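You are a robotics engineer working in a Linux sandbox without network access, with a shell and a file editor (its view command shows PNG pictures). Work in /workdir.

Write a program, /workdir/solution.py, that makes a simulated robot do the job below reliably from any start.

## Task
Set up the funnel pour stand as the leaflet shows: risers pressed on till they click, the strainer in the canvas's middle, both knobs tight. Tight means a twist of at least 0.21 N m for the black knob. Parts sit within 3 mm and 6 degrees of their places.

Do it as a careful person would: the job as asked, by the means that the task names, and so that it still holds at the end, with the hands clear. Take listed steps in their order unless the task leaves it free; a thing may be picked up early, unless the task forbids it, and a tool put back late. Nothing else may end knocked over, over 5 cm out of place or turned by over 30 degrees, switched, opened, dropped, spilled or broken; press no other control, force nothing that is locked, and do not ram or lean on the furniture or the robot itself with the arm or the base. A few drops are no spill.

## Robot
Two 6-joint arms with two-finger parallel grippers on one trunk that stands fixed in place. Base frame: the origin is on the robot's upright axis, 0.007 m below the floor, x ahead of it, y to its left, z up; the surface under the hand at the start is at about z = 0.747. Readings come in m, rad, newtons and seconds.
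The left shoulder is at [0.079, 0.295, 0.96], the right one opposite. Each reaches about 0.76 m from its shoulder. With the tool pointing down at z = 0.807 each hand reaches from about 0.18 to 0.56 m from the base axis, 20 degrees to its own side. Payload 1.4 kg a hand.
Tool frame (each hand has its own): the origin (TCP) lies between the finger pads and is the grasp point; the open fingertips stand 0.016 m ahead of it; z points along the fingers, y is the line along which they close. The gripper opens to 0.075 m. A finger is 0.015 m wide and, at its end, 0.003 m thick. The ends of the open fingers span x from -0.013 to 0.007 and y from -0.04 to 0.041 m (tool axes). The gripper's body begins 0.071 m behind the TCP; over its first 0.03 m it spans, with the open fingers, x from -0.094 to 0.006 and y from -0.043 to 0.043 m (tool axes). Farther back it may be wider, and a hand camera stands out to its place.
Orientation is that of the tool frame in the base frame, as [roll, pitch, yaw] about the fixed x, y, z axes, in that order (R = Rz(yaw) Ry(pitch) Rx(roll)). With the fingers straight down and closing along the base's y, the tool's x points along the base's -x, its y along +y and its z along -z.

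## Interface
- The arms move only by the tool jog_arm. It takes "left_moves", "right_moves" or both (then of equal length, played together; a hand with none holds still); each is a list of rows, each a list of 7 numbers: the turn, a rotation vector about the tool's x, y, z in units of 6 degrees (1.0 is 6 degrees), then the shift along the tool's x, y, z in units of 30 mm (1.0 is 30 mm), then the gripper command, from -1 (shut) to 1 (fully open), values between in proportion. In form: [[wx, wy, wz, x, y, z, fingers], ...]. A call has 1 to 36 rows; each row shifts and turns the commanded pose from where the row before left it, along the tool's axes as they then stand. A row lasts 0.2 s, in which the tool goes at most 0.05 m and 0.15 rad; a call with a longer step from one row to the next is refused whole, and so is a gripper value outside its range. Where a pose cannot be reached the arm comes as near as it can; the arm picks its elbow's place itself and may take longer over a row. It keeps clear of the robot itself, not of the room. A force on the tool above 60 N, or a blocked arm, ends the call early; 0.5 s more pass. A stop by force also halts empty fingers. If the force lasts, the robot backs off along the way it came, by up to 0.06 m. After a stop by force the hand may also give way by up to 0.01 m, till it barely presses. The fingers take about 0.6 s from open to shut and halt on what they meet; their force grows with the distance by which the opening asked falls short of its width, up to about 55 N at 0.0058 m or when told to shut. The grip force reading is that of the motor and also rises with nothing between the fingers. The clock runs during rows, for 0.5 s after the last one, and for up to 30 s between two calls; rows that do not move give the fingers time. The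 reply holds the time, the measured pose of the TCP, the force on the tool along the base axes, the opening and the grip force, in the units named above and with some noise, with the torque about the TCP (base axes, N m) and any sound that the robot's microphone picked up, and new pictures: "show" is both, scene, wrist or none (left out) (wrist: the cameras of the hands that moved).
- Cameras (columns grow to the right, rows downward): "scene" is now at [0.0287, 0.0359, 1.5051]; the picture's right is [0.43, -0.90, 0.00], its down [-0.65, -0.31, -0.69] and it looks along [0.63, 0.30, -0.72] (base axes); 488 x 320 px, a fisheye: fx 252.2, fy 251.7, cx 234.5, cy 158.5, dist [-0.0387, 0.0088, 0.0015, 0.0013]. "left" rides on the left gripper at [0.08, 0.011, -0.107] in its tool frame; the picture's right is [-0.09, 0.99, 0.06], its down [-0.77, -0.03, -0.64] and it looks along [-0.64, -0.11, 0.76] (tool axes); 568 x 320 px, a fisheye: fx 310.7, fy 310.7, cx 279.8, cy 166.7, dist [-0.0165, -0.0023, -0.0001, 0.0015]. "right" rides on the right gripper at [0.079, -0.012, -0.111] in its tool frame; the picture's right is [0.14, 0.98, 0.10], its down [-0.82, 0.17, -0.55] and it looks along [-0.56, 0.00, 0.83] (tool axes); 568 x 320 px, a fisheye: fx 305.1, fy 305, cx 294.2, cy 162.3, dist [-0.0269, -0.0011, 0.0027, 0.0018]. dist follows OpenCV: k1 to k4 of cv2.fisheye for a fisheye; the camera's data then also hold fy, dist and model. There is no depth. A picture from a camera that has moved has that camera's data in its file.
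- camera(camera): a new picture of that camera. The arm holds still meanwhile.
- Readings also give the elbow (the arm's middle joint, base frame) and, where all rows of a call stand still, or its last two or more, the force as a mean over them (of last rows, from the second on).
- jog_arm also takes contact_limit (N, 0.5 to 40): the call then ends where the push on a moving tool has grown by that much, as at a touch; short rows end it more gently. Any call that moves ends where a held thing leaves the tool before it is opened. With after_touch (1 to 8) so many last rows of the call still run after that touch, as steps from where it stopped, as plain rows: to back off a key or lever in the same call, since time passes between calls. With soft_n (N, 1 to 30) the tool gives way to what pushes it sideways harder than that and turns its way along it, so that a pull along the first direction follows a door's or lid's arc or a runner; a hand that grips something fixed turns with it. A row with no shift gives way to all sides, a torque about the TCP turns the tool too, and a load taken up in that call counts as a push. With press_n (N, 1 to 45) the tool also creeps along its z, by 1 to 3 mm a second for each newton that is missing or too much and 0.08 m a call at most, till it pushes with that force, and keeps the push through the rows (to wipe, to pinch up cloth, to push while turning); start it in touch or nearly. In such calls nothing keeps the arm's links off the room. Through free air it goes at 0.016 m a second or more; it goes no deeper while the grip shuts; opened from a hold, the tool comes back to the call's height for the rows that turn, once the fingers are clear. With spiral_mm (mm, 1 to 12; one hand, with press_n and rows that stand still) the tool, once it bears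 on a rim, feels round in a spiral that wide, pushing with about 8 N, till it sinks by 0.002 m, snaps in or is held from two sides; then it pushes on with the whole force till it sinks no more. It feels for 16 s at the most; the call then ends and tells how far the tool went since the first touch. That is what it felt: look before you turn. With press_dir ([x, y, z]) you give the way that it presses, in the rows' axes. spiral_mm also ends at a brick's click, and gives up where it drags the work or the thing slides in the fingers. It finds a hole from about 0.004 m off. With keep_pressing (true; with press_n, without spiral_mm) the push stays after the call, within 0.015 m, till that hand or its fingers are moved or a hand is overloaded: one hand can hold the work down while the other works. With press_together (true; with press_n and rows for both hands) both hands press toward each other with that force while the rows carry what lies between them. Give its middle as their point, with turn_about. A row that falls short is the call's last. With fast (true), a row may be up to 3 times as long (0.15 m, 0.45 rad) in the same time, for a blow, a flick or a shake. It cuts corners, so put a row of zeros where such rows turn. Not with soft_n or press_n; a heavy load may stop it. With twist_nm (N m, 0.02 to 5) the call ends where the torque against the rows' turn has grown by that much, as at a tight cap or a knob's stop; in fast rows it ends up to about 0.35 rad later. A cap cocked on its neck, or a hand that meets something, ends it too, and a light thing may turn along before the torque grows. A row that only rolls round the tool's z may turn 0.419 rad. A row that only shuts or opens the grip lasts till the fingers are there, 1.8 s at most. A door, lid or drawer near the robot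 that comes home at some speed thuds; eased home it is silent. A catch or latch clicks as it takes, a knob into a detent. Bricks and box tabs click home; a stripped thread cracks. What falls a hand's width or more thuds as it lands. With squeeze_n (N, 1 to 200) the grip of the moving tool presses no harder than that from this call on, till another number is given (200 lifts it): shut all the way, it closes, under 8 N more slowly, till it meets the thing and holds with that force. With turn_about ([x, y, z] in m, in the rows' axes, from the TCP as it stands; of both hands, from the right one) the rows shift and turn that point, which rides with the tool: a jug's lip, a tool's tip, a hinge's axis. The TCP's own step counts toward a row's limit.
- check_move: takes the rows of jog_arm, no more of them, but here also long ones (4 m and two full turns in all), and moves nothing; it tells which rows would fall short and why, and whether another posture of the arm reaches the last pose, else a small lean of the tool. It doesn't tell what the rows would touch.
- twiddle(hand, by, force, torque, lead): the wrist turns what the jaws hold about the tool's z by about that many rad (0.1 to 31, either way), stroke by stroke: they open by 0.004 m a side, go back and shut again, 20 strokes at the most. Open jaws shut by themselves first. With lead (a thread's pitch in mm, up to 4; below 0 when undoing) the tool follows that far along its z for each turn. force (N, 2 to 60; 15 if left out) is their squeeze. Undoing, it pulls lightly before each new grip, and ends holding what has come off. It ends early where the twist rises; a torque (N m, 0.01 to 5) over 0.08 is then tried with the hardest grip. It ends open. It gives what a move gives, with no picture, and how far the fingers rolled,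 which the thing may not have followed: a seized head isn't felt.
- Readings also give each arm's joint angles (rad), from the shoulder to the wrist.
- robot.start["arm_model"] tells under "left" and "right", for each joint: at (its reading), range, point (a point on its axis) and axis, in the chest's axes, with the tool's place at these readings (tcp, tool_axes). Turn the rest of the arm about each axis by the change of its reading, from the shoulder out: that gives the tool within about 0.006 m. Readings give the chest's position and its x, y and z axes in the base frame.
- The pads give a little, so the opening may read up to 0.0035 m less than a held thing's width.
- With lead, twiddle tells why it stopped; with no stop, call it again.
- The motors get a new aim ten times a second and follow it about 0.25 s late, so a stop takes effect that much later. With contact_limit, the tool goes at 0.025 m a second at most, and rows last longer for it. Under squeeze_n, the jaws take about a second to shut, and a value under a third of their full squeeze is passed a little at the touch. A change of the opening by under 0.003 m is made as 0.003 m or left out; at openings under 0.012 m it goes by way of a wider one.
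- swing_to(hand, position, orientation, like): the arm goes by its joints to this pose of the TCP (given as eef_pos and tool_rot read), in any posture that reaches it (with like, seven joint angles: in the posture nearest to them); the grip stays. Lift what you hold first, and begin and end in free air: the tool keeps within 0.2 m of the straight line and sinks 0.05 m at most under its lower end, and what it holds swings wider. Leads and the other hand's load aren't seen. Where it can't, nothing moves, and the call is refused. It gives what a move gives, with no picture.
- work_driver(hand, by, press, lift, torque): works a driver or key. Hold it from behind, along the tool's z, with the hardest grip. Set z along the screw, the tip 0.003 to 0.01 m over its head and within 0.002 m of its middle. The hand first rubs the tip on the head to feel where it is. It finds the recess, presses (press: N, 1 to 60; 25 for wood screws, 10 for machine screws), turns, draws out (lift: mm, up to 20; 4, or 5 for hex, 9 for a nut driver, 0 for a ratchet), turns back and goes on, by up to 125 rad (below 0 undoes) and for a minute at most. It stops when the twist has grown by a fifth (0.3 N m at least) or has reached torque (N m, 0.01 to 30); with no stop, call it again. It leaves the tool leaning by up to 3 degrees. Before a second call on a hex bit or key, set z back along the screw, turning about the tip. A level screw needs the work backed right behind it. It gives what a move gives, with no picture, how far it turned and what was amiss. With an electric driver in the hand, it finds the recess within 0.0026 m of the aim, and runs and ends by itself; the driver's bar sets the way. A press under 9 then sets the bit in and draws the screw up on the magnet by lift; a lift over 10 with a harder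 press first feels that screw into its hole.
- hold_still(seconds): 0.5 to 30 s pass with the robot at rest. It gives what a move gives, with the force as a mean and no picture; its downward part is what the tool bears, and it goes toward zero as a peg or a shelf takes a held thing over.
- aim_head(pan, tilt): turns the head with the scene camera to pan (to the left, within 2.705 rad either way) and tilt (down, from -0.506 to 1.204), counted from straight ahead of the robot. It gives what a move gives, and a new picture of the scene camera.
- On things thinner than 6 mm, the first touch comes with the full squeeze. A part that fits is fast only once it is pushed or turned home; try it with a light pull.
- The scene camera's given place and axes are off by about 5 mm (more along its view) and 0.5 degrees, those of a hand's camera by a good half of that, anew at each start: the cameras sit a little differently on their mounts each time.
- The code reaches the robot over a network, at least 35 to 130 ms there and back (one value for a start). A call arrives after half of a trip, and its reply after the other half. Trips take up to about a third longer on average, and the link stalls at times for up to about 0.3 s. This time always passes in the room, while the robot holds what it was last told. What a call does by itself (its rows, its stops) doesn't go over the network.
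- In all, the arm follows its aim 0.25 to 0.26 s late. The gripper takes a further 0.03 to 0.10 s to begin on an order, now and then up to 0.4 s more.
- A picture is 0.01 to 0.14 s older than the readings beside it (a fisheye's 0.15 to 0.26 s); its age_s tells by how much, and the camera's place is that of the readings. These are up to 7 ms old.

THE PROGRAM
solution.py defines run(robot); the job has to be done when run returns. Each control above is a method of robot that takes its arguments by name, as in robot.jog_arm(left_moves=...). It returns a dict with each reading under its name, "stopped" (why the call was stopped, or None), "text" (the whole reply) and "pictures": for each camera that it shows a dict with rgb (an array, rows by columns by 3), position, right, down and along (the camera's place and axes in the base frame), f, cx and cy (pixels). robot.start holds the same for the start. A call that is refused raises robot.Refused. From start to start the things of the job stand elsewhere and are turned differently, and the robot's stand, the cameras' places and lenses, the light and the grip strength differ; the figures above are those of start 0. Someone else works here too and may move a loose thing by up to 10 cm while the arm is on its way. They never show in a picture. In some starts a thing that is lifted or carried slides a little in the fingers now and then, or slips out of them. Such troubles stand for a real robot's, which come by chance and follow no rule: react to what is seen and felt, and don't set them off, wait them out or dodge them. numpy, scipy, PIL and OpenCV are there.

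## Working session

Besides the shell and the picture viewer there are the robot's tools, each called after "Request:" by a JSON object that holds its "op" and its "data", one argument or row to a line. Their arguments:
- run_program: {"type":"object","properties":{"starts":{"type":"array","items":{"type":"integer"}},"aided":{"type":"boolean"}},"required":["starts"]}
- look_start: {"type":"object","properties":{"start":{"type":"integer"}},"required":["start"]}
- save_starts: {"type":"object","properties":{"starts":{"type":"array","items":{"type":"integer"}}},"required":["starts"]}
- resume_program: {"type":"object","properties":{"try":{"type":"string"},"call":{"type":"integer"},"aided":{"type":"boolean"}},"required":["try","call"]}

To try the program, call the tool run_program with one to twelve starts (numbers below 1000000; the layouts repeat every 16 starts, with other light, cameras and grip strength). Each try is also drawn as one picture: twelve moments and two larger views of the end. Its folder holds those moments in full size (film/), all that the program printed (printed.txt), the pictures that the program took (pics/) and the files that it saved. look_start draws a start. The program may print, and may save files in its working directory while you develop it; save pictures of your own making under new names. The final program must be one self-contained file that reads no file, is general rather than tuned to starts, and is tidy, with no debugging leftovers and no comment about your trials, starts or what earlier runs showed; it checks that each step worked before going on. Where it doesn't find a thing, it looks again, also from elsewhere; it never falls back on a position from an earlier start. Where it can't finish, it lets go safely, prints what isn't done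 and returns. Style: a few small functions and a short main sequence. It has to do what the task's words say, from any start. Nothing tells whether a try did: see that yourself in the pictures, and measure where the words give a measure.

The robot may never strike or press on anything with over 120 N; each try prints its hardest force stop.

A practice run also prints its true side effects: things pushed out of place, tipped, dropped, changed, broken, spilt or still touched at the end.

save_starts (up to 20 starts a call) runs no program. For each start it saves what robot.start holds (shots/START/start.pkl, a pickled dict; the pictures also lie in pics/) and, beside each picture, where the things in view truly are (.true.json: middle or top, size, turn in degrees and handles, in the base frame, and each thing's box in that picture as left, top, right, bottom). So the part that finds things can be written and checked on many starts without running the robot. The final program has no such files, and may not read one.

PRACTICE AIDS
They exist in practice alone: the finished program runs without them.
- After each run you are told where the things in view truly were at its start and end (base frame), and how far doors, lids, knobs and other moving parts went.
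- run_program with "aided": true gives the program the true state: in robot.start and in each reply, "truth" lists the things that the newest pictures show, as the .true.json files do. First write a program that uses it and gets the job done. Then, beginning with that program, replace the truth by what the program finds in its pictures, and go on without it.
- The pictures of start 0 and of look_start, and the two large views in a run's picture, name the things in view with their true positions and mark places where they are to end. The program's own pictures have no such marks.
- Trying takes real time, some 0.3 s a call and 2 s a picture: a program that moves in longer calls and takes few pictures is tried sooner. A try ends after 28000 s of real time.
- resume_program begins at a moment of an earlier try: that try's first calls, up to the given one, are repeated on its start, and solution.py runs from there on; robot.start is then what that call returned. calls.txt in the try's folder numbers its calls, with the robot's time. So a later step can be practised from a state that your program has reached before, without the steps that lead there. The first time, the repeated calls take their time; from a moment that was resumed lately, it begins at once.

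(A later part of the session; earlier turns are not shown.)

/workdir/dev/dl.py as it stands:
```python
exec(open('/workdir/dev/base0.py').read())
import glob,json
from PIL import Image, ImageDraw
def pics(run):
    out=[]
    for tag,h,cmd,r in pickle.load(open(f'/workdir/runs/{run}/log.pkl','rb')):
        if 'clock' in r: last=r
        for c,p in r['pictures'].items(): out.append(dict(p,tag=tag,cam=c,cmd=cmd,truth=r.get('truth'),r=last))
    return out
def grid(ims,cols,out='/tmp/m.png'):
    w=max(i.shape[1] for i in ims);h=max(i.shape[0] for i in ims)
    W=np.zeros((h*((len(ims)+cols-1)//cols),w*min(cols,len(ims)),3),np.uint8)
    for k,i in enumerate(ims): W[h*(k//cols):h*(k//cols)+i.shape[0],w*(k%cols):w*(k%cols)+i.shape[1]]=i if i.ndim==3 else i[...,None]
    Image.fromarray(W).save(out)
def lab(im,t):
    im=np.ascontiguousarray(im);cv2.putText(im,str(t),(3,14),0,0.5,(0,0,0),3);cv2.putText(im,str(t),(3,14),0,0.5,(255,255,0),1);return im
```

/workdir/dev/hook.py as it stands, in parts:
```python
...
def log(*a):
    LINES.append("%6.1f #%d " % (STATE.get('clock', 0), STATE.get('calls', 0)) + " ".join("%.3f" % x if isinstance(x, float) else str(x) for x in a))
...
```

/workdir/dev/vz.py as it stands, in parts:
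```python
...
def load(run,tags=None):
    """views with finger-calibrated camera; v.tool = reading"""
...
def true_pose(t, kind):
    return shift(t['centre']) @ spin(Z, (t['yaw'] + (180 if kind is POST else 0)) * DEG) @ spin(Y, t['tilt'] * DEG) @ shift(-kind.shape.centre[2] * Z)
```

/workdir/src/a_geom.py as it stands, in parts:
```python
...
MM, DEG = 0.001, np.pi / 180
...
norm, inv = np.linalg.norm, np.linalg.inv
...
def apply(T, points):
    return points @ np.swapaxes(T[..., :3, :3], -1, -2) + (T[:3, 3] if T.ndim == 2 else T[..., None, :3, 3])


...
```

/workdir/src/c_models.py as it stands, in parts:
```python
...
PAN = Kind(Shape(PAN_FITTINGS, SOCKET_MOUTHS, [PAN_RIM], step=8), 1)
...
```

```bash
cd /workdir && cat src/g_hands.py src/h_steps.py dev/hook.py dev/e15.py dev/build.sh dev/L.sh
```

```text
# ---------------------------------------------------------------- taking, carrying and letting go

STANDING = [0.01, 0.01, 0.004, 0.008, 0.008, 0.03]  # how far the stand may differ from where it was last seen


def refit(arm, thing, reach):
    view = arm.look()
    view.others = arm.bench.cover(thing)
    pose, score = track(view, thing.kind.shape, thing.pose, RESTING, reach)
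    log("refit", thing.name, score, gap(thing.pose, pose) * 1000)
    if score < FOUND:
        raise Trouble("the %s isn't where it was seen" % thing.name)
    thing.pose = stud_first(view, thing, pose)
    if thing.pose is not pose:
        raise Trouble("the post lies the other way round")
    return view


def feel_table(arm, thing, approach, view):
    """Touches the table beside a thing, and moves the thing's pose along the line of sight onto that level."""
    shape = thing.kind.shape
    arm.touch(thing.pose @ approach, 0.02)
    rise = finger_outline(arm.opening).bottom(arm.tool) - shape.bottom(thing.pose)
    log("table", rise * 1000, (finger_outline(arm.opening).bottom(arm.tool) - arm.bench.table) * 1000)
    sight = view.pose[:3, 3] - thing.centre
    thing.pose = fit([view], shape, shift(rise * sight / sight[2]) @ thing.pose, np.multiply(RESTING, [1, 1, 0.1, 0.5, 0.5, 1]))[0]


def pick(arm, thing, grip, grasp):
    """Closes in on a thing by sight, grips it and lifts it."""
    kind, bottom = thing.kind, thing.kind.shape.bottom(thing.pose)
    thing.pose, thing.perched = nearest(thing.pose @ kind.turns, grasp @ inv(grip)), False
    approach, arm.opening = inv(thing.pose) @ grasp, min(kind.width(grip) + kind.spare, OPEN)
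    arm.bench.use(arm).travel(arm.joints(grasp @ shift(-BACK * Z)))
    for reach, steps in (40, (0.034, 0.028)), (12, (0.018, 0.01)):
        view = refit(arm, thing, reach)
        for back in steps:
            arm.move(thing.pose @ approach @ shift(-back * Z))
    if finger_outline(arm.opening).bottom(grasp) < bottom + 7 * MM and bottom < arm.bench.table + 0.01:
        feel_table(arm, thing, approach, view)
    arm.settle(thing.pose @ approach)
    miss = gap(UPRIGHT, inv(arm.tool) @ thing.pose @ approach)
    log("at grasp", miss * 1000)
    arm.grip(0, kind.squeeze)
    log("gripped", kind.width(grip), arm.width)
    if abs(arm.width - kind.width(grip)) > 0.007:
        raise Trouble("the fingers missed the %s" % thing.name)
    arm.held, arm.hold = thing, nudged(UPRIGHT, miss * [1, 0, 1, 0, 1, 0]) @ inv(grip)
    arm.move(shift(LIFT * Z) @ thing.pose @ approach)


def let_go(arm):
    """Takes the load off the arm, opens a little and draws back."""
    arm.push(arm.q, 0 * Z)
    thing, arm.held = arm.held, None
    thing.pose = arm.tool @ arm.hold
    arm.grip(arm.width + thing.kind.spare)
    arm.move(arm.tool @ shift(-BACK * Z))


def set_down(arm, pose):
    arm.travel(arm.joints(shift(LIFT * Z) @ pose @ inv(arm.hold)))
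    arm.look()
    arm.move(shift(0.012 * Z) @ pose @ inv(arm.hold))
    arm.touch(pose @ inv(arm.hold), 0.02)
    let_go(arm)


def sight_stand(bench, view, wide=False):
    """Finds the pan, with all that is placed on it, anew in a picture."""
    parts, last = [t for t in bench.things if t.placed], bench.pan.pose
    view.others = bench.cover(*parts)
    shape = joined([(t.kind.detail, inv(last) @ t.pose) for t in parts])
    level = shift(*last[:2, 3], bench.table) @ spin(Z, np.arctan2(last[1, 0], last[0, 0]))
    pose, score = max(track(view, shape, level, STANDING, 10, (0.014 * wide, 0.014 * wide, 0, 0, 0, 0)),
                      fit([view], shape, last, STANDING, level)[:2], key=lambda found: found[1])
    log("anchor", score, gap(level, pose) * 1000)
    if score < FOUND + 0.05:
        raise Trouble("the stand isn't where it was seen")
    bench.move(bench.pan, pose)


def sight_canvas(arm):
    """The hand's camera sees a held canvas only edge on, so the head tells how it sits, by comparing it with the pan."""
    bench, canvas = arm.bench, arm.held
    view, canvas.pose = bench.look_down(canvas.centre[1]), arm.tool @ arm.hold
    view.others = bench.cover(bench.pan)
    seen, first = track(view, PAN.shape, bench.pan.pose, [0.02, 0.02, 0.002, 0.003, 0.003, 0.03], 8)
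    view.pose, view.others = inv(arm.tool) @ bench.pan.pose @ inv(seen) @ view.pose, []
    view.blockers = [(shape, inv(arm.tool) @ pose) for shape, pose in view.blockers]
    hold, score = track(view, CANVAS.shape, arm.hold, [0.01, 0.0002, 0.01, 0.002, 0.1, 0.002], 8)
    log("head", first, gap(bench.pan.pose, seen) * 1000, score, gap(arm.hold, hold) * 1000)
    LOG[-1].update(pose=arm.tool @ view.pose, tool=arm.tool, width=arm.width, things=[(t.name, t.pose) for t in bench.things], tag=None); LOG[-1]['k']['camera'] = 'scene'
    arm.hold, canvas.pose = hold, arm.tool @ hold


def line_up(arm, seat, height):
    """Brings the held part to a height over its seat on the stand, steering by sight."""
    pan, foot = arm.bench.pan, shift(arm.held.kind.foot)
    arm.travel(arm.joints(shift((height + 0.015) * Z) @ pan.pose @ seat @ inv(arm.hold)))
    for attempt in range(5):
        sight_stand(arm.bench, arm.look(), attempt == 0)
        if arm.held.kind is CANVAS:
            sight_canvas(arm)
        miss = gap(pan.pose @ shift(height * Z) @ seat @ foot, arm.held.pose @ foot)
        log("line", miss * 1000, rel(arm.held))
        if attempt and norm(miss[:2]) < 0.002 + attempt * MM and miss[2] < 0.008:
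            return
        arm.settle(pan.pose @ shift(height * Z) @ seat @ inv(arm.hold), NEAR * [1.5, 1.5, 2, 0.7, 0.7, 1])
    raise Trouble("the %s doesn't get over its place" % arm.held.name)


def check_seat(bench, thing, seat):
    """Looks whether a part that was just let go sits in its place."""
    seat = nearest(seat @ thing.kind.turns, inv(bench.pan.pose) @ thing.pose)
    thing.pose = bench.pan.pose @ seat
    view = bench.look_at(thing.centre, 0.2 + 0.6 * thing.kind.shape.radius)
    sight_stand(bench, view, True)
    view.others, place = bench.cover(thing), bench.pan.pose @ seat
    exact = fit([view], thing.kind.shape, place, [0.3 * MM] * 3 + [0.002] * 2 + [0.2 if thing.kind is KNOB else 0.002], widths=(2, 1.3))
    pose, score = track(view, thing.kind.shape, place, [0.01, 0.01, 0.002, 0.02, 0.02, 0.1], 20)
    log("check", thing.name, exact[1], gap(place, exact[0])[:3] * 1000, score, gap(place, pose) * 1000, rel(thing))


# ---------------------------------------------------------------- the leaflet's steps

def bring(bench, thing, seat):
    """Gets a thing into a hand that can take it to its seat. Returns that arm and the seat, turned to suit it."""
    for _ in range(6):
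        if not bench.holder:
            if not (thing.perched or locate(bench, thing)):
                raise Trouble("the %s isn't to be found" % thing.name)
            arm, grip, grasp, _, _ = plan(bench, thing, bench.pan.pose @ seat)
            pick(arm, thing, grip, grasp)
        bench.holder.look()
        arm, _, _, pose, last = plan(bench, thing, bench.pan.pose @ seat)
        if last:
            return arm, inv(bench.pan.pose) @ pose
        set_down(arm, pose)
    raise Trouble("no good hold on the %s" % thing.name)


TAPS = MM * np.vstack([np.zeros(3), ring(1.7, 0, sides=6), ring(3.4, 0, sides=10)])


def feel_in(arm, seat, depth):
    """Lowers the held part onto its seat; as long as it stays up on a rim, lifts it and tries again close by."""
    tool = arm.bench.pan.pose @ seat @ inv(arm.hold)
    height = arm.tool[2, 3] - tool[2, 3] - 6 * MM
    for offset in TAPS:
        arm.settle(shift(offset + (height + 6 * MM) * Z) @ tool, NEAR * [1, 1, 1.6, 1.5, 1.5, 1])
        height = arm.touch(shift(offset) @ tool, 2 * MM)
        log("felt", offset * 1000, gap(tool, arm.tool) * 1000, rel(arm.held))
        if height < depth:
            return
    raise Trouble("the %s doesn't go in" % arm.held.name)


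def press_riser(arm, seat):
    line_up(arm, seat, 0.018)
    feel_in(arm, seat, 0.007)
    tool = arm.tool
    for force in (6, 12, 20, 28, 36, 44):
        reply = arm.push(arm.joints(tool), -force * Z)
        log("push", force, gap(tool, arm.tool) * 1000)
        if "snap" in reply["text"]:
            break
    arm.push(arm.joints(tool), 0 * Z)
    let_go(arm)


def lay_canvas(arm, seat):
    """The hand can't lie flat so low: the far side is hooked behind the risers' nubs, and the opening fingers let the near side down."""
    pan, flat, dip = arm.bench.pan, nearest(shift(CANVAS_SEAT * Z) @ CANVAS.turns, seat), spin(Y, angle(seat[:3, 2], Z))
    tilted = flat @ shift(0.06 * X) @ dip @ shift(-0.057 * X)
    line_up(arm, tilted, 0.018)
    height = arm.touch(pan.pose @ tilted @ inv(arm.hold), 0)
    log("down", height * 1000, rel(arm.held))
    arm.grip(0, 5)
    arm.move(pan.pose @ flat @ shift(-0.064, 0, 0.034) @ dip @ shift(0.065, 0, -0.0085) @ inv(arm.hold), 0.005)
    log("hooked", rel(arm.held), arm.width)
    let_go(arm)


def stand_strainer(arm, seat):
    line_up(arm, seat, 0.01)
    arm.touch(arm.bench.pan.pose @ seat @ inv(arm.hold), 3 * MM)
    let_go(arm)


def stand_post(arm, seat):
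    line_up(arm, seat, 0.034)
    feel_in(arm, seat, 0.01)
    let_go(arm)


def lay_bridge(arm, seat):
    """The end that the camera sees goes on first; the other end is swung about it till it drops on its stud."""
    def swung(rise, swing):
        return seat @ shift(BRIDGE.foot) @ spin(Z, swing / (2 * SPAN)) @ spin(Y, -rise / (2 * SPAN)) @ shift(-BRIDGE.foot)

    line_up(arm, swung(20, 0), 0.024)
    feel_in(arm, swung(20, 0), 0.007)
    for swing in (0, 12, -12, 0):
        arm.move(arm.bench.pan.pose @ swung(0, swing) @ inv(arm.hold), 0.003)
        log("swing", swing, gap(arm.bench.pan.pose @ seat, arm.tool @ arm.hold) * 1000, rel(arm.held))
    let_go(arm)




def screw_knob(arm, seat):
    knob, pan = arm.held, arm.bench.pan
    line_up(arm, seat, 0.013)
    height = arm.touch(pan.pose @ seat @ inv(arm.hold), 4 * MM)
    log("on stud", height * 1000, rel(knob))
    snap(arm.bench, "knob on stud")
    arm.grip(0, 8)
    for k in range(24):
        start = shift(height * Z) @ pan.pose @ seat
        way = arm.joints(start @ spin(Z, -np.linspace(0, STROKE, 13)) @ inv(arm.hold))
        arm.follow(way[1:])
        log("stroke", k, gap(start @ spin(Z, -STROKE), arm.tool @ arm.hold) * 1000, rel(knob), arm.reply[arm.name + "_moment"], arm.width, STATE['P'][:2, 3] * 1000)
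        arm.grip(0.046, 8)
        arm.follow(way[-2::-1])
        arm.settle(start @ inv(arm.hold), NEAR * [2, 2, 1, 2, 2, 3])
        arm.grip(0, 8)
        if arm.width < 0.025:
            raise Trouble("lost")
    let_go(arm)


def hang_funnel(arm, seat):
    line_up(arm, seat, 0.033)
    arm.move(shift(0.012 * Z) @ arm.bench.pan.pose @ seat @ inv(arm.hold))
    feel_in(arm, seat, 0.005)
    let_go(arm)


CANVAS_SEAT = 38.5 * MM

# ---- development hooks
import pickle, time, traceback
np.set_printoptions(precision=2, suppress=True, linewidth=220)
np.set_printoptions(precision=1)
LOG, LINES, STATE, ROOM = [], [], {}, {}
def log(*a):
    LINES.append("%6.1f #%d " % (STATE.get('clock', 0), STATE.get('calls', 0)) + " ".join("%.3f" % x if isinstance(x, float) else str(x) for x in a))
class Spy:
    def __init__(s, robot): s.r = robot; s.start = robot.start; s.Refused = robot.Refused; s.see(robot.start)
    def see(s, r):
        STATE['clock'] = r.get('clock', STATE.get('clock', 0))
        if r.get('truth'):
            STATE['truth'] = r['truth']
            for t in r['truth']:
                if t['name'] == 'drip pan': STATE['P'] = true_pose(t, PAN)
    def __getattr__(s, n):
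        def call(**k):
            STATE['calls'] = STATE.get('calls', 0) + 1
            if LOG and 'things' in LOG[-1]: LOG[-1]['after'] = [(t.name, t.pose) for t in STATE['bench'].things]
            r = getattr(s.r, n)(**k); s.see(r)
            LOG.append(dict(n=n, k=k, r=r, i=STATE['calls']))
            if 'clock' in r:
                extra = [l for l in r['text'].split('\n') if not l.startswith(('clock', 'left_', 'right_', 'chest', 'head', 'left joints', 'right joints'))]
                if extra: log('   >', n, ' | '.join(extra))
            return r
        return call
_look = Arm.look
def look(self):
    v = _look(self); b = STATE['bench'] = self.bench
    LOG[-1].update(pose=v.pose, tool=self.tool, width=self.width, q=self.q, aim=self.aim, mount=self.mount, table=b.table, things=[(t.name, t.pose) for t in b.things], tag=STATE.get('tag'), held=self.held and self.held.name, hold=self.hold)
    return v
Arm.look = look
def true_pose(t, kind):
    return shift(t['centre']) @ spin(Z, (t['yaw'] + (180 if kind is POST else 0)) * DEG) @ spin(Y, t['tilt'] * DEG) @ shift(-kind.shape.centre[2] * Z)
KINDS = {'drip pan': PAN, 'primed canvas': CANVAS, 'pink strainer': STRAINER, 'square post': POST, 'oak bridge': BRIDGE, 'purple funnel': FUNNEL, 'white funnel': FUNNEL, 'teal funnel': FUNNEL, 'yellow riser': RISER, 'black knob': KNOB, 'funnel stand': STAND}
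def wrap(main):
    def run(robot):
        try: main(Spy(robot))
        except Exception: print(traceback.format_exc().split('\n')[-2][:100]); log(' / '.join(l.strip()[20:] for l in traceback.format_exc().split('\n') if 'File' in l), traceback.format_exc().split('\n')[-2])
        finally:
            log('cpu', time.process_time())
            open('log.txt', 'w').write("\n".join(LINES) + "\n"); pickle.dump(LOG, open('log.pkl', 'wb'))
    return run
PANS = [(.50,.19),(.45,-.01),(.59,.04),(.42,.065),(.54,-.02),(.45,.05),(.50,.25),(.56,-.06),(.54,-.10),(.56,.03),(.56,.045),(.40,.11),(.555,-.07),(.45,.03),(.46,.03),(.47,.08)]
YAWS = [-89,-84,88,-91,83,-83,-73,-79,-88,-74,-77,-87,-90,90,76,-97]
def layout(P):
    return int(np.argmin(norm(np.array(PANS) - P[:2, 3], axis=1) * 300 + abs(np.array(YAWS) - np.arctan2(P[1, 0], P[0, 0]) / DEG)))
def truly(thing):
    c = [true_pose(t, thing.kind) for t in STATE.get('truth', []) if thing.name in t['name']]
    return min(c, key=lambda T: norm(T[:3, 3] - thing.pose[:3, 3])) if c else None
def rel(thing):
    T = truly(thing)
    if T is None or 'P' not in STATE: return ''
    T = inv(STATE['P']) @ T
    b = STATE['bench']; c = thing.kind.shape.centre; B = inv(b.pan.pose) @ (b.holder.tool @ b.holder.hold if b.holder and b.holder.held is thing else thing.pose)
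    return 'TRUE %s tilt %.0f yaw %.0f ERR %s' % ((apply(T, c) - c).round(4) * 1000, angle(T[:3, 2], Z) / DEG, np.arctan2(T[1, 0], T[0, 0]) / DEG, (apply(B, c) - apply(T, c)).round(4) * 1000)
def snap(bench, tag):
    S = dict(things=[(t.name, t.pose, t.placed) for t in bench.things], table=bench.table, top=bench.top, P=STATE.get('P'), off=bench.head_error,
             arms=[dict({k: getattr(a, k) for k in ('error', 'aim', 'opening', 'hold', 'mount')}, held=a.held and bench.things.index(a.held)) for a in bench.arms])
    pickle.dump(S, open('snap%d.pkl' % (STATE['calls']), 'wb')); log('SNAP', tag)
def unsnap(robot):
    _, STATE['calls'], S = min(SNAPS, key=lambda s: abs(s[0] - robot.start['clock'])); S = pickle.loads(S)
    robot.start['pictures'] = {h: robot.camera(camera=h)['pictures'][h] for h in ('left', 'right')}
    bench = Bench(robot); bench.things += [Thing('support', k, None) for k in (REST, TRESTLE)]
    for t, x in zip(bench.things, S['things']): t.pose, t.placed = x[1:]
    bench.table, bench.top, STATE['P'], bench.head_error = S['table'], S['top'], S['P'], S['off']
    for a, d in zip(bench.arms, S['arms']):
        a.__dict__.update(d); a.held = a.held and bench.things[a.held]; a.note(robot.start)
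    return bench
def main(robot):
    if robot.start['clock'] > 5: bench = unsnap(robot)
    else: bench = Bench(robot); take_stock(bench); snap(bench, 'calibrated')
    log('stock', [(t.name[:4], round(norm(apply(truly(t), t.kind.shape.centre) - t.centre) * 1000)) for t in bench.things if t.pose is not None and truly(t) is not None])
    far = lambda seats: sorted(seats, key=lambda s: -(bench.pan.pose @ s)[0, 3])
    steps = [('riser', s, press_riser) for s in far([shift(x * .042, y * .042, .0085) for x in (1, -1) for y in (1, -1)])]
    steps += [('canvas', shift(0, 0, .0385), lay_canvas), ('strainer', shift(0, 0, .0555), stand_strainer)]
    late = [('post', shift(x, 0, .0085), stand_post) for x in (.125, -.125)] + [('bridge', shift(0, 0, .1345), lay_bridge)]
    late += [('knob', shift(x, 0, .1445), screw_knob) for x in (.125, -.125)]
    late += [(c + ' funnel', shift(x, 0, .119), hang_funnel) for c, x in (('purple', -.056), ('white', 0), ('teal', .056))]
    log('layout', layout(bench.pan.pose))
    if layout(bench.pan.pose) in (0, 8, 12, 4): steps = late
    for name, seat, fasten in steps[sum(t.placed for t in bench.things) - 1:]:
        th = min([t for t in bench.named(name) if not t.placed], key=lambda t: awkwardness(bench, t))
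        arm, s = bring(bench, th, seat); snap(bench, 'holding ' + name)
        fasten(arm, s); check_seat(bench, th, seat); th.placed = True; th.pose = bench.pan.pose @ seat
        snap(bench, name)
run = wrap(main)
#!/bin/bash
# build.sh eN [023/14:368 ...]
cd /workdir; cat src/[a-y]_*.py dev/hook.py dev/$1.py > solution.py; shift
python3 - "$@" >> solution.py <<'PY'
import sys,re
S=[]
for a in sys.argv[1:]:
    run,call=a.split(':');run='runs/'+run.replace('/','_start')
    clock=float(re.search(r'([\d.]+) #%s SNAP'%call,open(run+'/log.txt').read()).group(1))
    S.append((clock,int(call),open(f'{run}/snap{call}.pkl','rb').read()))
print('SNAPS =',S)
PY
python3 dev/check.py
#!/bin/bash
# L.sh run/start pattern [tail]
grep -E "$2" /workdir/runs/${1/\//_start}/log.txt | cut -c8- | tr -s ' ' | sed 's/array//g; s/\[ /[/g' | cut -c1-${4:-190} | tail -${3:-40}
```

```bash
cd /workdir && cat dev/ed.py dev/show.py dev/sim.py dev/simbase.py dev/why.py dev/par.sh dev/rd.py; ls runs | tail -30; df -h /workdir | tail -1; dev/build.sh e15 023/14:368 023/6:375
```

```text
import glob
def sub(old,new,count=1):
    hits=[f for f in glob.glob('/workdir/src/*.py')+['/workdir/dev/hook.py'] if old in open(f).read()]
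    assert len(hits)==1 and open(hits[0]).read().count(old)==count,(old,hits)
    s=open(hits[0]).read();open(hits[0],'w').write(s.replace(old,new))
def redef(head,new):
    """replaces the def/class starting with `head`"""
    hits=[f for f in glob.glob('/workdir/src/*.py')+['/workdir/dev/hook.py'] if '\n'+head in open(f).read()];assert len(hits)==1,(head,hits)
    L=open(hits[0]).read().split('\n');i=[k for k,l in enumerate(L) if l.startswith(head)];assert len(i)==1,(head,i);i=i[0]
    ind=len(head)-len(head.lstrip());j=i+1
    while j<len(L) and (not L[j].strip() or len(L[j])-len(L[j].lstrip())>ind): j+=1
    while not L[j-1].strip(): j-=1
    L[i:j]=new.strip('\n').split('\n') if new else [];open(hits[0],'w').write('\n'.join(L))
"""show.py cols scale crop run:call[,call] ...   (draws the things as believed at the next look if '+' follows)"""
exec(open('/workdir/dev/vz.py').read())
import sys
KINDS = dict([k[:2] for k in KIT])
ims=[];sc=float(sys.argv[2]);crop=int(sys.argv[3])
for a in sys.argv[4:]:
    run,calls=a.split(':');run=run.replace('/','_start');V={v.i:v for v in looks(run)}
    for c in calls.split(','):
        v=V[int(c.rstrip('-'))];items=[] if c[-1]=='-' else [(PAN_DETAIL if n=='drip pan' else KINDS[n].shape,p) for n,p in v.e.get('after',v.e['things']) if p is not None and n in KINDS]
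        ims.append(lab(draw(v,items,sc,(apply(v.e['tool'],.025*Z),crop) if crop else None),f'{run} #{c}'))
grid(ims,int(sys.argv[1]))
exec(open('/workdir/dev/simbase.py').read())
for s in map(int,sys.argv[1:]):
    b=mkbench(s);o=f'{s}:';t0=time.time()
    for name,seat in seats(b):
        c=[t for t in b.named(name) if not t.placed]
        th=min(c, key=lambda t: awkwardness(b,t));kind=th.kind
        goal=b.pan.pose@seat;o+=' '+name[:2]+':'
        for k in range(6):
            try: arm,grip,grasp,nxt,last=plan(b,th,goal)
            except Trouble:
                if 'plan_shove' in globals() and not np.isfinite(LAST[3]).any():
                    try: r=plan_shove(b,th);th.pose=shift(r[-1])@th.pose;o+='S%.0f'%LAST[1];continue
                    except Trouble: pass
                o+=f'FAIL{th.centre[:2]}';break
            o+=arm.name[0].upper()+('%.0f'%LAST[7]);th.pose=nxt
            if not last and kind is RISER and nxt[2,2]>.8: th.pose=shift(*nxt[:2,3],b.table)
            if last:o+='/%d'%(np.arccos(-LAST[16][2])/DEG+.5);break
        th.pose=goal;th.placed=True
    print(o,'%.0fs'%(time.time()-t0),flush=True)
exec(open('/workdir/dev/data.py').read())
class Fake:
    def __init__(s,k): s.start=pickle.load(open(f'/workdir/shots/{k}/start.pkl','rb'))
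SC=scenes()
def mkbench(s):
    b=Bench(Fake(s));T={(t['name'],tuple(t['centre'])):t for p,tt in SC[s] for t in tt}
    for t in T.values():
        c=[th for th in b.things if th.name in t['name'] and th.pose is None]
        if c:c[0].pose=true_pose(t,c[0].kind)
    b.table=b.pan.pose[2,3];b.pan.placed=True;D=dict(pickle.load(open(f'/workdir/dev/det{s}.pkl','rb')))
    for th in b.things:
        if th.pose is None: th.pose=shift(gap(D['drip pan'],b.pan.pose)[:3])@D[th.name];th.pose[2,3]=b.table
    for name, kind in ("canvas", REST), ("bridge", TRESTLE):
        part, = b.named(name);b.things.append(Thing("support", kind, None));b.things[-1].pose = part.pose @ inv(part.kind.rests[0])
    H=ConvexHull([t.centre[:2] for t in b.things]).equations;g=np.mgrid[.2:.7:.02,-.6:.6:.02,1:2].reshape(3,-1).T
    g=g[(g@H.T).max(1)<0]*[1,1,b.table];b.top=g[BRIDGE.shape.distance(apply(inv(part.pose),g))>.045,:2]
    return b
def seats(b):
    far = lambda seats: sorted(seats, key=lambda s: -(b.pan.pose @ s)[0, 3])
    return [('riser', s) for s in far([shift(x * .042, y * .042, .0085) for x in (1, -1) for y in (1, -1)])]+[(n,shift(x*MM,0,z*MM)) for n,x,z in [('canvas',0,38.5),('strainer',0,55.5),('post',125,8.5),('post',-125,8.5),('bridge',0,134.5),('knob',125,144.5),('knob',-125,144.5),('purple funnel',-56,119),('white funnel',0,119),('teal funnel',56,119)]]
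def log(*a):
    global LAST;LAST=a
exec(open('/workdir/dev/simbase.py').read())
def why(b,th,pose):
    K=th.kind;o=[]
    for arm in b.arms:
        T=(pose@K.spins[:,None]@K.grips);op=np.broadcast_to(np.minimum(K.width(K.grips)+K.spare,OPEN),T.shape[:2]).ravel();T=T.reshape(-1,4,4)
        ok=np.isfinite(strain(arm.joints(T)))&(T[:,2,2]<.01);ok2=ok&np.isfinite(strain(arm.joints(T@shift(-BACK*Z))))&np.isfinite(strain(arm.joints(shift(LIFT*Z)@T)))
        if not ok.any(): continue
        r,rad=arm.room(arm.joints(T[ok]),op[ok],.03,th);k=(r/np.minimum(.002+1.2*rad,.02)).min(1).argmax();j=(r[k]/np.minimum(.002+1.2*rad,.02)).argmin();who='table/trunk'
        for t in b.things:
            if t is th: continue
            p,t.pose=t.pose,None
            if arm.room(arm.joints(T[ok][k:k+1]),op[ok][k:k+1],.03,th)[0][0,j]>r[k,j]+1e-6: who=t.name
            t.pose=p
        o.append(f'{arm.name[0]} n={ok.sum()}/{ok2.sum()} cost {handholds(arm,th,pose[None],K.spins,K.grips)[0].min():.0f} room {r[k,j]*1e3:.0f} ball {j} {who} z{T[ok][k][:3,2]}')
    return o
if len(sys.argv)>2:
  for s in map(int,sys.argv[2:]):
    b=mkbench(s)
    for name,seat in seats(b):
        th=[t for t in b.named(name) if not t.placed][0]
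        if name==sys.argv[1]: print(s,'take',why(b,th,th.pose),'put',why(b,th,b.pan.pose@seat))
        th.pose=b.pan.pose@seat;th.placed=True
#!/bin/bash
cd /workdir; export OMP_NUM_THREADS=1; f=$1; shift; echo $@ | xargs -n $(( ($# + 1) / 2 )) -P 2 python3 dev/$f.py 2>&1
exec(open('/workdir/dev/vz.py').read())
import sys
np.set_printoptions(precision=1,suppress=True,linewidth=200)
L=pickle.load(open('/workdir/runs/%s/log.pkl'%sys.argv[1].replace('/','_start'),'rb'));h=sys.argv[2];a,b=map(int,sys.argv[3:5])
for e in L:
    r=e['r']
    if a<=e['i']<=b and h+'_eef_pos' in r:
        T=[(np.array(t['centre'])*1000,t['yaw'],t['tilt']) for t in r.get('truth') or [] if len(sys.argv)>5 and sys.argv[5] in t['name'] and norm(np.array(t['centre'])-r[h+'_eef_pos'])<.1]
        print(e['i'],e['n'][:5],'t%.1f'%r['clock'],np.array(r[h+'_eef_pos'])*1000,'F',np.array(r[h+'_wrist_force']),'M',r[h+'_moment'],'w',r[h+'_gripper_width'],r[h+'_gripper_force'],*T[:1])
022_start15
022_start8
023_start0
023_start1
023_start13
023_start14
023_start15
023_start4
023_start6
024_start14
025_start0
025_start13
025_start4
026_start14
027_start0
027_start4
027_start8
028_start0
028_start12
028_start4
028_start8
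029_start1
029_start12
030_start12
031_start0
031_start12
031_start8
032_start0
033_start0
034_start0
/dev/vda        252G  3.6G   78G   5% /
ok 0.6s
```

View /workdir/start0/pics/000_scene.png

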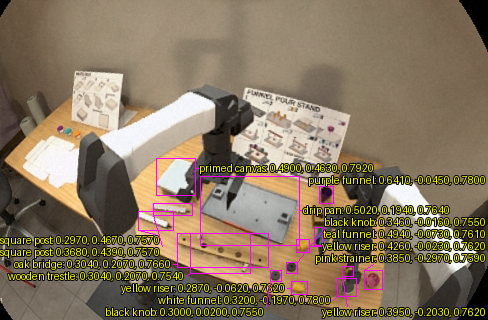

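Request:
{"op": "resume_program", "data": {
  "try": "023_start14",
  "call": 368,
  "aided": true
}}

```text
start 14: the program ran to its end; ended at 819 s after 72 calls; force stops 0; side effects: none; picture: runs/035_start14/film.png
truly, at the start (base frame, m): drip pan middle [0.458, 0.031, 0.751], turned 76.0 degrees; primed canvas middle [0.51, 0.323, 0.779], turned 79.0 degrees; pink strainer middle [0.395, -0.275, 0.746], turned -174.0 degrees; square post middle [0.284, 0.239, 0.744], turned 70.0 degrees; square post middle [0.392, 0.333, 0.744], turned 83.0 degrees; oak bridge middle [0.281, -0.003, 0.753], turned 99.0 degrees; purple funnel middle [0.636, -0.226, 0.767], turned 1.0 degrees; white funnel middle [0.523, -0.379, 0.767], turned -164.0 degrees; teal funnel middle [0.383, -0.184, 0.767], turned -177.0 degrees; yellow riser middle [0.237, -0.297, 0.749], turned -103.0 degrees; yellow riser middle [0.267, -0.408, 0.749], turned -25.0 degrees; yellow riser middle [0.213, -0.203, 0.749], turned 113.0 degrees; yellow riser middle [0.348, -0.378, 0.749], turned -20.0 degrees; black knob middle [0.213, -0.345, 0.742], turned 131.0 degrees; black knob middle [0.585, -0.33, 0.742], turned -145.0 degrees; wooden trestle middle [0.274, -0.018, 0.741], turned -83.0 degrees
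truly, at the end (base frame, m): drip pan middle [0.458, 0.031, 0.751], turned 76.0 degrees; primed canvas middle [0.467, 0.029, 0.786], turned -12.0 degrees; pink strainer middle [0.468, 0.031, 0.807], turned -156.0 degrees; square post middle [0.284, 0.239, 0.744], turned 70.0 degrees; square post middle [0.392, 0.333, 0.744], turned 83.0 degrees; oak bridge middle [0.281, -0.003, 0.753], turned 99.0 degrees; purple funnel middle [0.636, -0.226, 0.767], turned 1.0 degrees; teal funnel middle [0.383, -0.184, 0.767], turned -177.0 degrees; yellow riser middle [0.427, 0.082, 0.762], turned 75.0 degrees; yellow riser middle [0.509, 0.061, 0.761], turned 59.0 degrees; black knob middle [0.213, -0.345, 0.742], turned 131.0 degrees; wooden trestle middle [0.274, -0.018, 0.741], turned -83.0 degrees; leaflet middle [0.738, 0.04, 0.866], turned -91.0 degrees; funnel stand middle [0.482, -0.278, 0.752], turned -97.0 degrees; wooden rest middle [0.509, 0.327, 0.759], turned -97.0 degrees
```

```bash
cd /workdir && dev/L.sh 035/14 "^.{7}#[0-9]+ [a-zA-Z]|>" 70 220; grep -n "def looks" -A14 dev/vz.py
```

```text
#370 stock [('leaf', 31), ('drip', 5), ('canv', 6), ('brid', 7), ('funn', 3), ('purp', 2), ('teal', 4), ('rise', 5), ('rise', 6), ('rise', 5), ('rise', 5), ('post', 23), ('post', 157), ('whit', 4), ('knob', 374), ('knob'
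#370 layout 14
#372 locate canvas 0.713 (([-3.8, 0.3, 4.4]), ([0., -0., 1.]))
#372 plan canvas take [11.5 11.2] put [11.9 12.5] total 24.333 spot 0 arm 0 grip 24 12.417 [0.2 0.9 -0.4] [0.9 -0.2 -0.4] [0.4 0.1 0.8]
#374 refit canvas 0.688 [-3.7 2.4 -0.5 7.5 -4.5 -3.8]
#377 refit canvas 0.682 [-1.5 1.7 1. 5.1 -4.9 -5.4]
#380 at grasp [0.4 1.2 0.3 1.1 -2.4 0.4]
#381 gripped 0.017 0.017
#383 plan canvas take [0. inf] put [11.9 12.5] total 11.882 spot 0 arm 0 grip 30 0.000 [0.2 0.9 -0.4] [0.9 -0.2 -0.4] [0.4 0.1 0.8]
#383 SNAP holding canvas
#385 anchor 0.586 [0.4 -0.3 1. 6.1 1.2 -0.2]
#386 head 0.488 [0.8 1.3 0. 0. -0. 0.2] 0.618 [8.8 0. -6.5 -0. 59.1 0. ]
#386 line [-8.1 -2.7 17. 2.8 9.8 -46.8] TRUE [-4.1 -4.1 97.5] tilt 25 yaw -94 ERR [-0.4 -0.5 -0.8]
#395 anchor 0.495 [-0.4 -0.3 0.7 7.4 1. 1.3]
#396 head 0.518 [1.5 -4.1 0. 0. -0. -2.5] 0.629 [1.4 0. -2.7 -0. 3. -0. ]
#396 line [-1.8 0.2 -1.8 -0.8 -6.7 -5.1] TRUE [0.7 -11.2 77.5] tilt 24 yaw -91 ERR [-0.9 1. 0.5]
#400 down -2.424 TRUE [2.4 -13.8 59.5] tilt 24 yaw -91 ERR [-0.8 1.2 0.8]
#402 hooked TRUE [-0. -8.2 54.5] tilt 19 yaw -90 ERR [-1.7 3.9 -2.5] 0.018
#407 anchor 0.495 [0.6 1. -0.1 1.2 -4.3 -1.8]
#407 check canvas 0.353 [0. 0.3 0.1] 0.602 [10.3 -2.5 0.8 3. 31.3 29.3] TRUE [-0. -12.4 42.5] tilt 6 yaw -88 ERR [-1.3 12.4 -3.2]
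#407 SNAP canvas
#409 locate strainer 0.542 (([2.1, 2.1, 0.8]), ([-0., 0., 1.]))
#409 plan strainer take [0. 4.1] put [0.1 0. ] total 0.139 spot 0 arm 0 grip 10 0.068 [-0. 0.3 -1. ] [-0.1 0.2 -1. ] [0.5 0. 0.8]
#411 refit strainer 0.687 [0.6 1.6 -0.3 0.3 0.3 15.4]
#414 refit strainer 0.684 [-0.2 0.1 -0.1 0.2 0.5 -3.2]
#422 at grasp [1.1 -0.6 -1.1 -0.2 -12.3 2.7]
#423 gripped 0.051 0.051
#425 hold 0.680 [-0.3 -0.1 -0.2 -0.2 3. -0.2]
#425 plan strainer take [0. inf] put [0.1 0. ] total 0.074 spot 0 arm 0 grip 15 0.000 [0.1 -0.2 -1. ] [-0.1 0.3 -1. ] [0.5 0. 0.8]
#425 SNAP holding strainer
#427 hold 0.688 [-0.3 -0. 0.3 0.3 1.5 0.1]
#427 anchor 0.456 [10.3 -2.5 -2.1 -6.6 10.2 25.9]
#427 line [-17.4 3.8 14.8 -1.4 -12.4 -15.5] TRUE [0.5 6.3 77.7] tilt 1 yaw 126 ERR [-0.5 11.7 2.4]
#431 hold 0.696 [0. 0. 0.3 -0.2 5.8 0.4]
#431 anchor 0.550 [-1.9 -0.4 -0.3 -2. 5. 3.7]
#431 line [1.3 -0.3 -2.8 6.5 11.5 -4.1] TRUE [0.5 -10.2 61.8] tilt 1 yaw 127 ERR [-0.6 8.7 1. ]
#440 anchor 0.474 [-1.9 1.5 0.6 5.1 17.7 4. ]
#440 check strainer 0.174 [-0. 0. -0.] 0.703 [3.5 1.8 2.4 0.1 -0.3 0.7] TRUE [2.4 -9.7 60.8] tilt 6 yaw 128 ERR [-3.2 8.5 -6.1]
#440 SNAP strainer
#440 cpu 5.051
62:def looks(run,tag=None):
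63-    out=[]
64-    for e in pickle.load(open(f'/workdir/runs/{run}/log.pkl','rb')):
65-        if 'pose' in e and (tag is None or e['tag']==tag):
66-            h=e['k']['camera'];v=View(e['r']['pictures'][h]);v.given=v.pose;v.pose=e['pose'];v.h=h;v.e=e;v.tag=e['tag'];v.i=e['i'];v.truth=e['r'].get('truth');v.blockers=hand_blockers(e['tool'],e['width']);out.append(v)
67-    return out
68-def true_pose(t, kind):
69-    return shift(t['centre']) @ spin(Z, (t['yaw'] + (180 if kind is POST else 0)) * DEG) @ spin(Y, t['tilt'] * DEG) @ shift(-kind.shape.centre[2] * Z)
```

View /workdir/runs/035_start14/film.png

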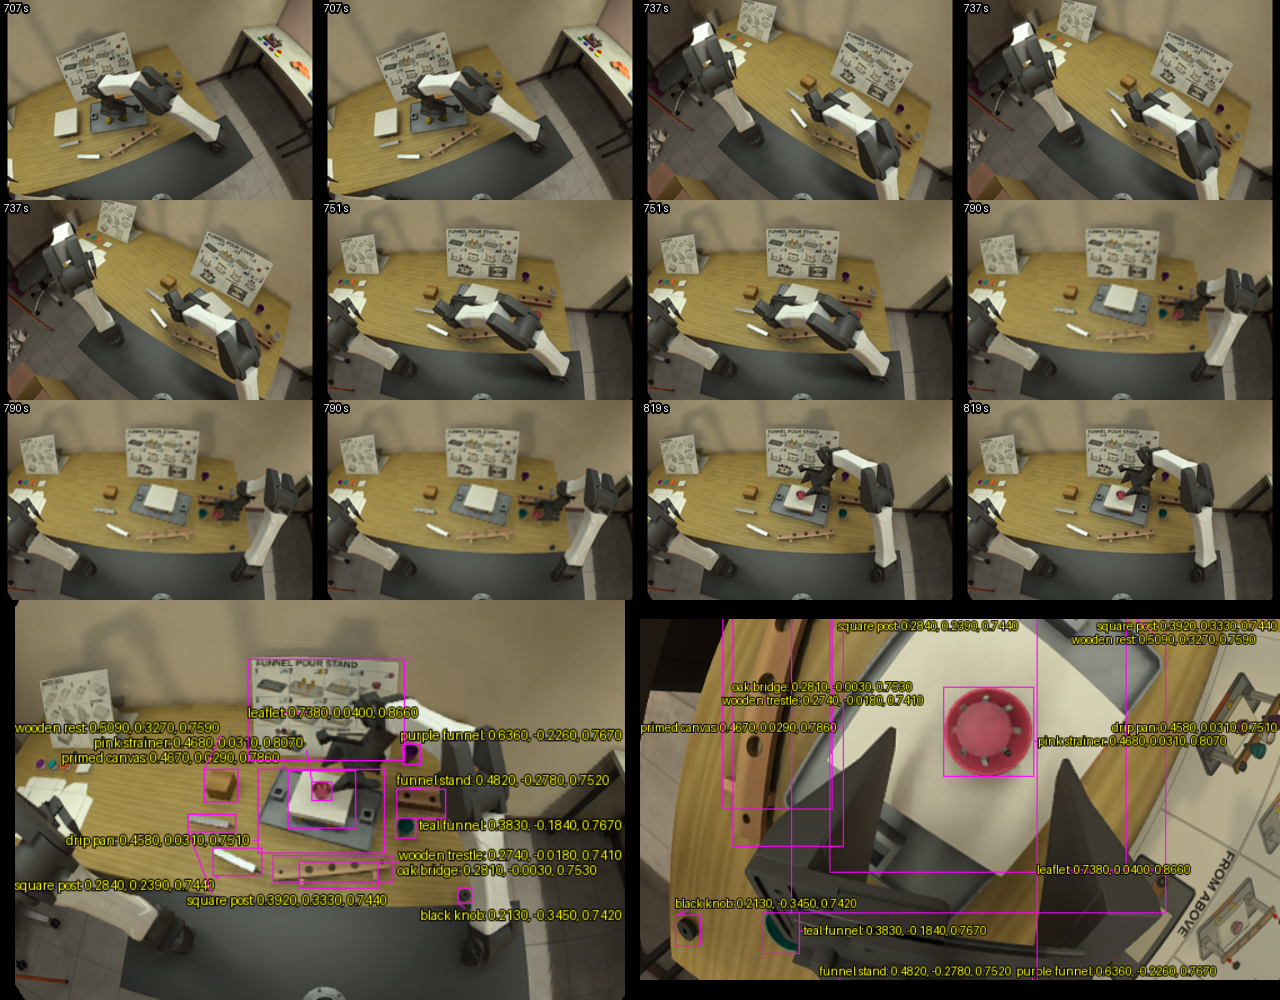

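```bash
cd /workdir && python3 dev/rd.py 035/14 right 395 408 canvas; dev/L.sh 035/14 "#(39[5-9]|40[0-6]) " 30; python3 dev/show.py 2 1.2 0 035/14:374,377,395,396,407,427
```

```text
396 aim_h t750.6 [420.3  61.  851.5] F [-1.7 -3.7  0.9] M [0.07, 0.11, 0.14] w 0.0165 28.0 (array([469.,  29., 820.]), -15.0, 24)
397 jog_a t752.1 [422.3  64.  849.3] F [-1.3 -0.1  2. ] M [0.08, 0.17, 0.07] w 0.0165 28.1 (array([472.,  32., 819.]), -15.0, 24)
398 jog_a t753.5 [421.8  60.5 841.6] F [-1.8 -2.   1.7] M [0.17, 0.13, 0.04] w 0.0165 27.6 (array([471.,  27., 811.]), -15.0, 23)
399 jog_a t754.9 [421.9  61.5 838.1] F [-2.9 -2.6  2.9] M [-0.18, 0.01, -0.02] w 0.0165 27.9 (array([471.,  28., 808.]), -15.0, 23)
400 jog_a t756.3 [422.9  63.  832.8] F [-2.7 -2.3  2. ] M [0.0, 0.01, -0.07] w 0.0165 27.5 (array([472.,  30., 802.]), -15.0, 24)
401 jog_a t757.1 [422.9  62.9 832.6] F [-3.  -1.6  1.9] M [-0.01, -0.02, -0.09] w 0.0168 6.0 (array([472.,  30., 802.]), -15.0, 24)
402 jog_a t759.9 [411.3  64.7 823.2] F [ 3.  -0.7  3.9] M [-0.17, -0.14, 0.21] w 0.018 7.7 (array([466.,  29., 797.]), -14.0, 19)
403 jog_a t761.1 [413.3  62.8 825. ] F [0.4 1.4 0.5] M [-0.03, -0.03, 0.11] w 0.018 6.7 (array([466.,  29., 798.]), -14.0, 19)
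404 jog_a t762.5 [413.3  62.7 825.1] F [0.5 1.  0.4] M [-0.04, 0.0, -0.02] w 0.0751 0.1 (array([470.,  28., 785.]), -12.0, 6)
405 jog_a t764.5 [378.8  68.7 836.1] F [ 1.8 -0.9 -4.5] M [0.03, 0.1, 0.09] w 0.0751 0.1
406 jog_a t772.0 [455.6  17.3 904.6] F [-8.5 -3.1 -0.8] M [-0.13, -0.03, 0.05] w 0.0751 0.0
408 jog_a t776.4 [ 390.2 -294.3  824.3] F [-0.3  0.9  3.6] M [0.04, 0.06, -0.1] w 0.0751 0.1
#395 anchor 0.495 [-0.4 -0.3 0.7 7.4 1. 1.3]
#396 head 0.518 [1.5 -4.1 0. 0. -0. -2.5] 0.629 [1.4 0. -2.7 -0. 3. -0. ]
#396 line [-1.8 0.2 -1.8 -0.8 -6.7 -5.1] TRUE [0.7 -11.2 77.5] tilt 24 yaw -91 ERR [-0.9 1. 0.5]
#397 trim (0, 1, 0) [1.7 -0.1 -4.3 0.8 6.7 5.1] [-0.6 -3.2 -2.3] [-1.6 1.2 0. -0.6 2.2 -1.9]
#398 trim (0, 1, 0) [-0.6 -3.2 -4.7 -7.4 20.5 2.5] [0.1 1.6 2.4] [-1.5 1. 0.1 -0.6 2. -2.2]
#399 trim (0, 1, 0) [0.1 1.6 -5.5 22.3 19.4 6.7] [-0.2 0.8 -2.7] [-1.5 1.1 -0. -0.6 -1.7 1. ]
#400 trim (0, 1, 0) [-0.2 0.8 -5.4 14.8 23. 7.7] [-1.1 -1.4 0.5] [-1.3 1.1 0. 0.1 -1.4 -1. ]
#400 down -2.424 TRUE [2.4 -13.8 59.5] tilt 24 yaw -91 ERR [-0.8 1.2 0.8]
#402 hooked TRUE [-0. -8.2 54.5] tilt 19 yaw -90 ERR [-1.7 3.9 -2.5] 0.018
```

View /tmp/m.png

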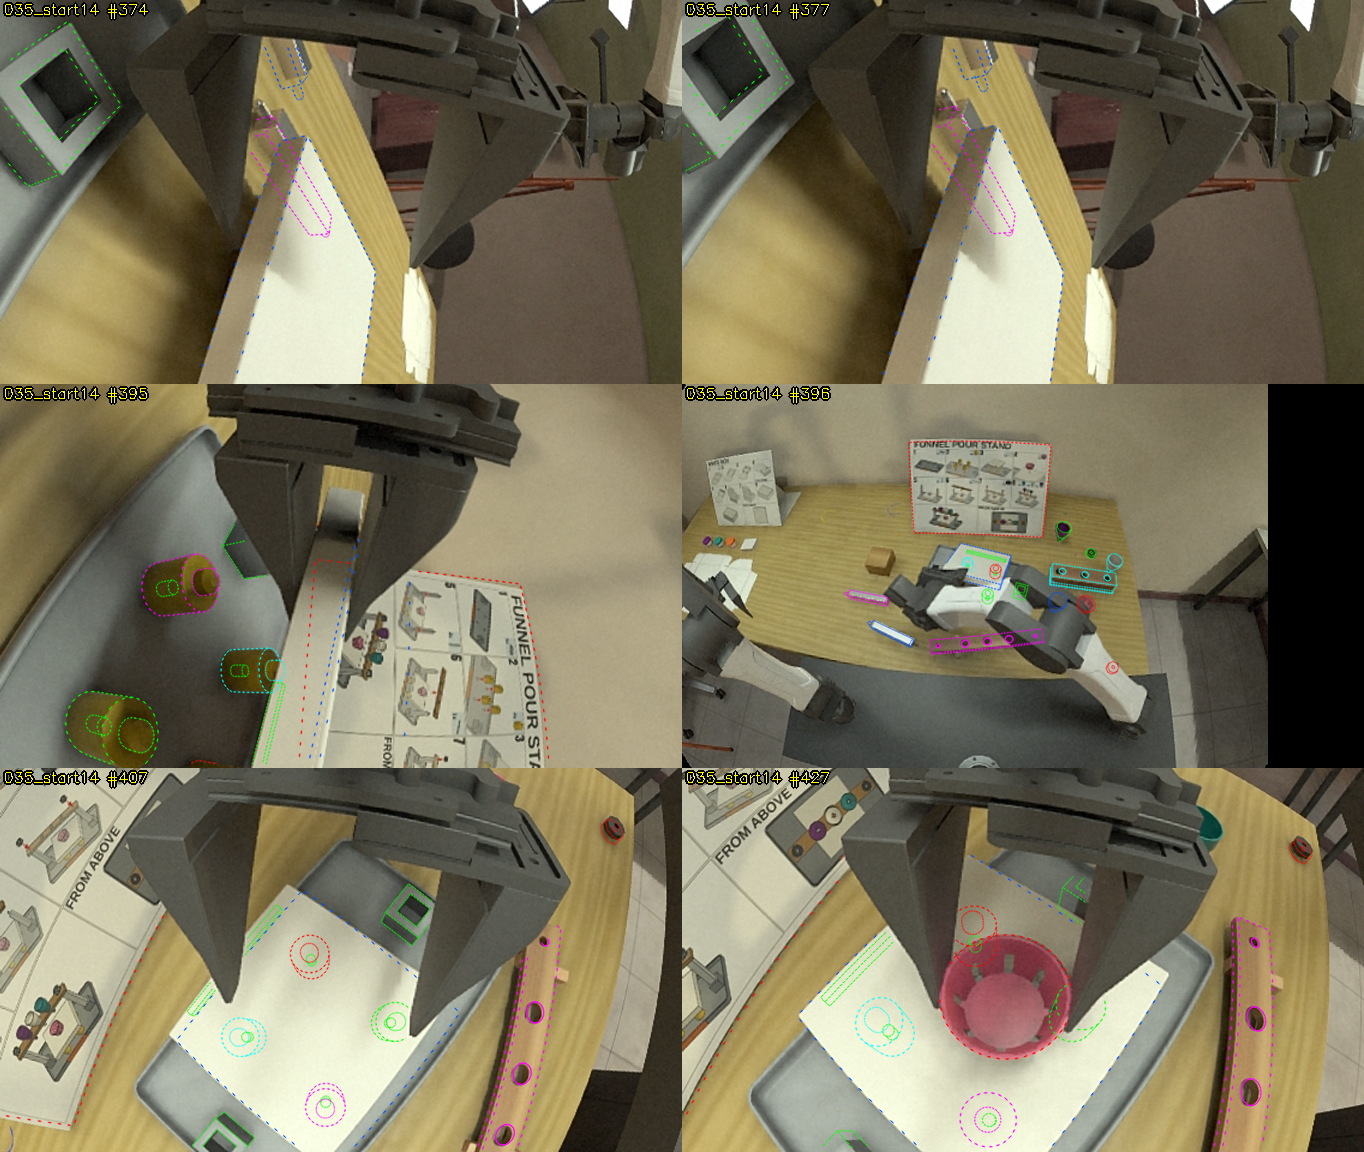

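```bash
cd /workdir && grep -E "canvas" runs/0*/log.txt | grep -E "TRUE|check|placed|done" | cut -c1-220 | tail -20; cat > /tmp/cv.py <<'E'
exec(open('/workdir/dev/vz.py').read())
import glob
np.set_printoptions(precision=1,suppress=True,linewidth=200)
for f in sorted(glob.glob('/workdir/runs/0[12]*/log.pkl')):
    if 'gripped 0.017' not in open(f.replace('pkl','txt')).read(): continue
    L=pickle.load(open(f,'rb'));P=None;last=None;out=[]
    for e in L:
        for t in e['r'].get('truth') or []:
            if t['name']=='drip pan':P=true_pose(t,PAN)
        for t in e['r'].get('truth') or []:
            if 'canvas' in t['name'] and P is not None:
                c=apply(inv(P),np.array(t['centre']))*1000
                if norm(c[:2])<40 and (last is None or norm(c-last)>1.5): out.append('#%d %s t%d y%d'%(e['i'],c,t['tilt'],(t['yaw']-np.arctan2(P[1,0],P[0,0])/DEG+45)%90-45));last=c
    print(f[14:-8],out[-6:])
E
python3 /tmp/cv.py
```

```text
runs/023_start14/log.txt: 767.9 #405 END canvas TRUE [-12.9  -2.2  42.5] tilt 6 yaw -92
runs/026_start14/log.txt: 771.4 #405 check canvas 0.057 [-0.16  0.05  0.04] 0.254 [-11.57 -20.8    0.67  -0.66   1.19  11.65] TRUE [-35.7 -30.5  37.5] tilt 13 yaw -14
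runs/035_start14/log.txt: 772.0 #407 check canvas 0.353 [0.  0.3 0.1] 0.602 [10.3 -2.5  0.8  3.  31.3 29.3] TRUE [ -0.  -12.4  42.5] tilt 6 yaw -88 ERR [-1.3 12.4 -3.2]
023_start14 ['#395 [-8.2  0.  69. ] t15 y-2', '#396 [-11.4   0.2  68. ] t14 y-2', '#397 [-13.1  -1.2  67. ] t15 y-3', '#398 [-10.9  -1.7  66. ] t14 y-2', '#402 [-11.9  -1.9  52. ] t5 y-2', '#441 [-12.6  -3.1  51. ] t6 y-2']
024_start14 ['#392 [-15.3   3.4  83. ] t15 y0', '#393 [-15.5   4.4  80. ] t16 y0', '#395 [-14.5   4.6  73. ] t16 y0', '#402 [-16.2   3.2  71. ] t16 y0', '#409 [-16.5   4.1  59. ] t3 y0', '#410 [-17.    6.1  55. ] t7 y0']
026_start14 ['#393 [-17.2  -9.4  80. ] t25 y-4', '#394 [-18.2  -9.7  78. ] t25 y-4', '#395 [-18.9 -10.9  76. ] t25 y-4', '#396 [-16.7 -11.4  73. ] t25 y-4', '#398 [-17.5 -12.6  71. ] t24 y-4', '#399 [-17.5  -4.4  75. ] t24 y-3']
```

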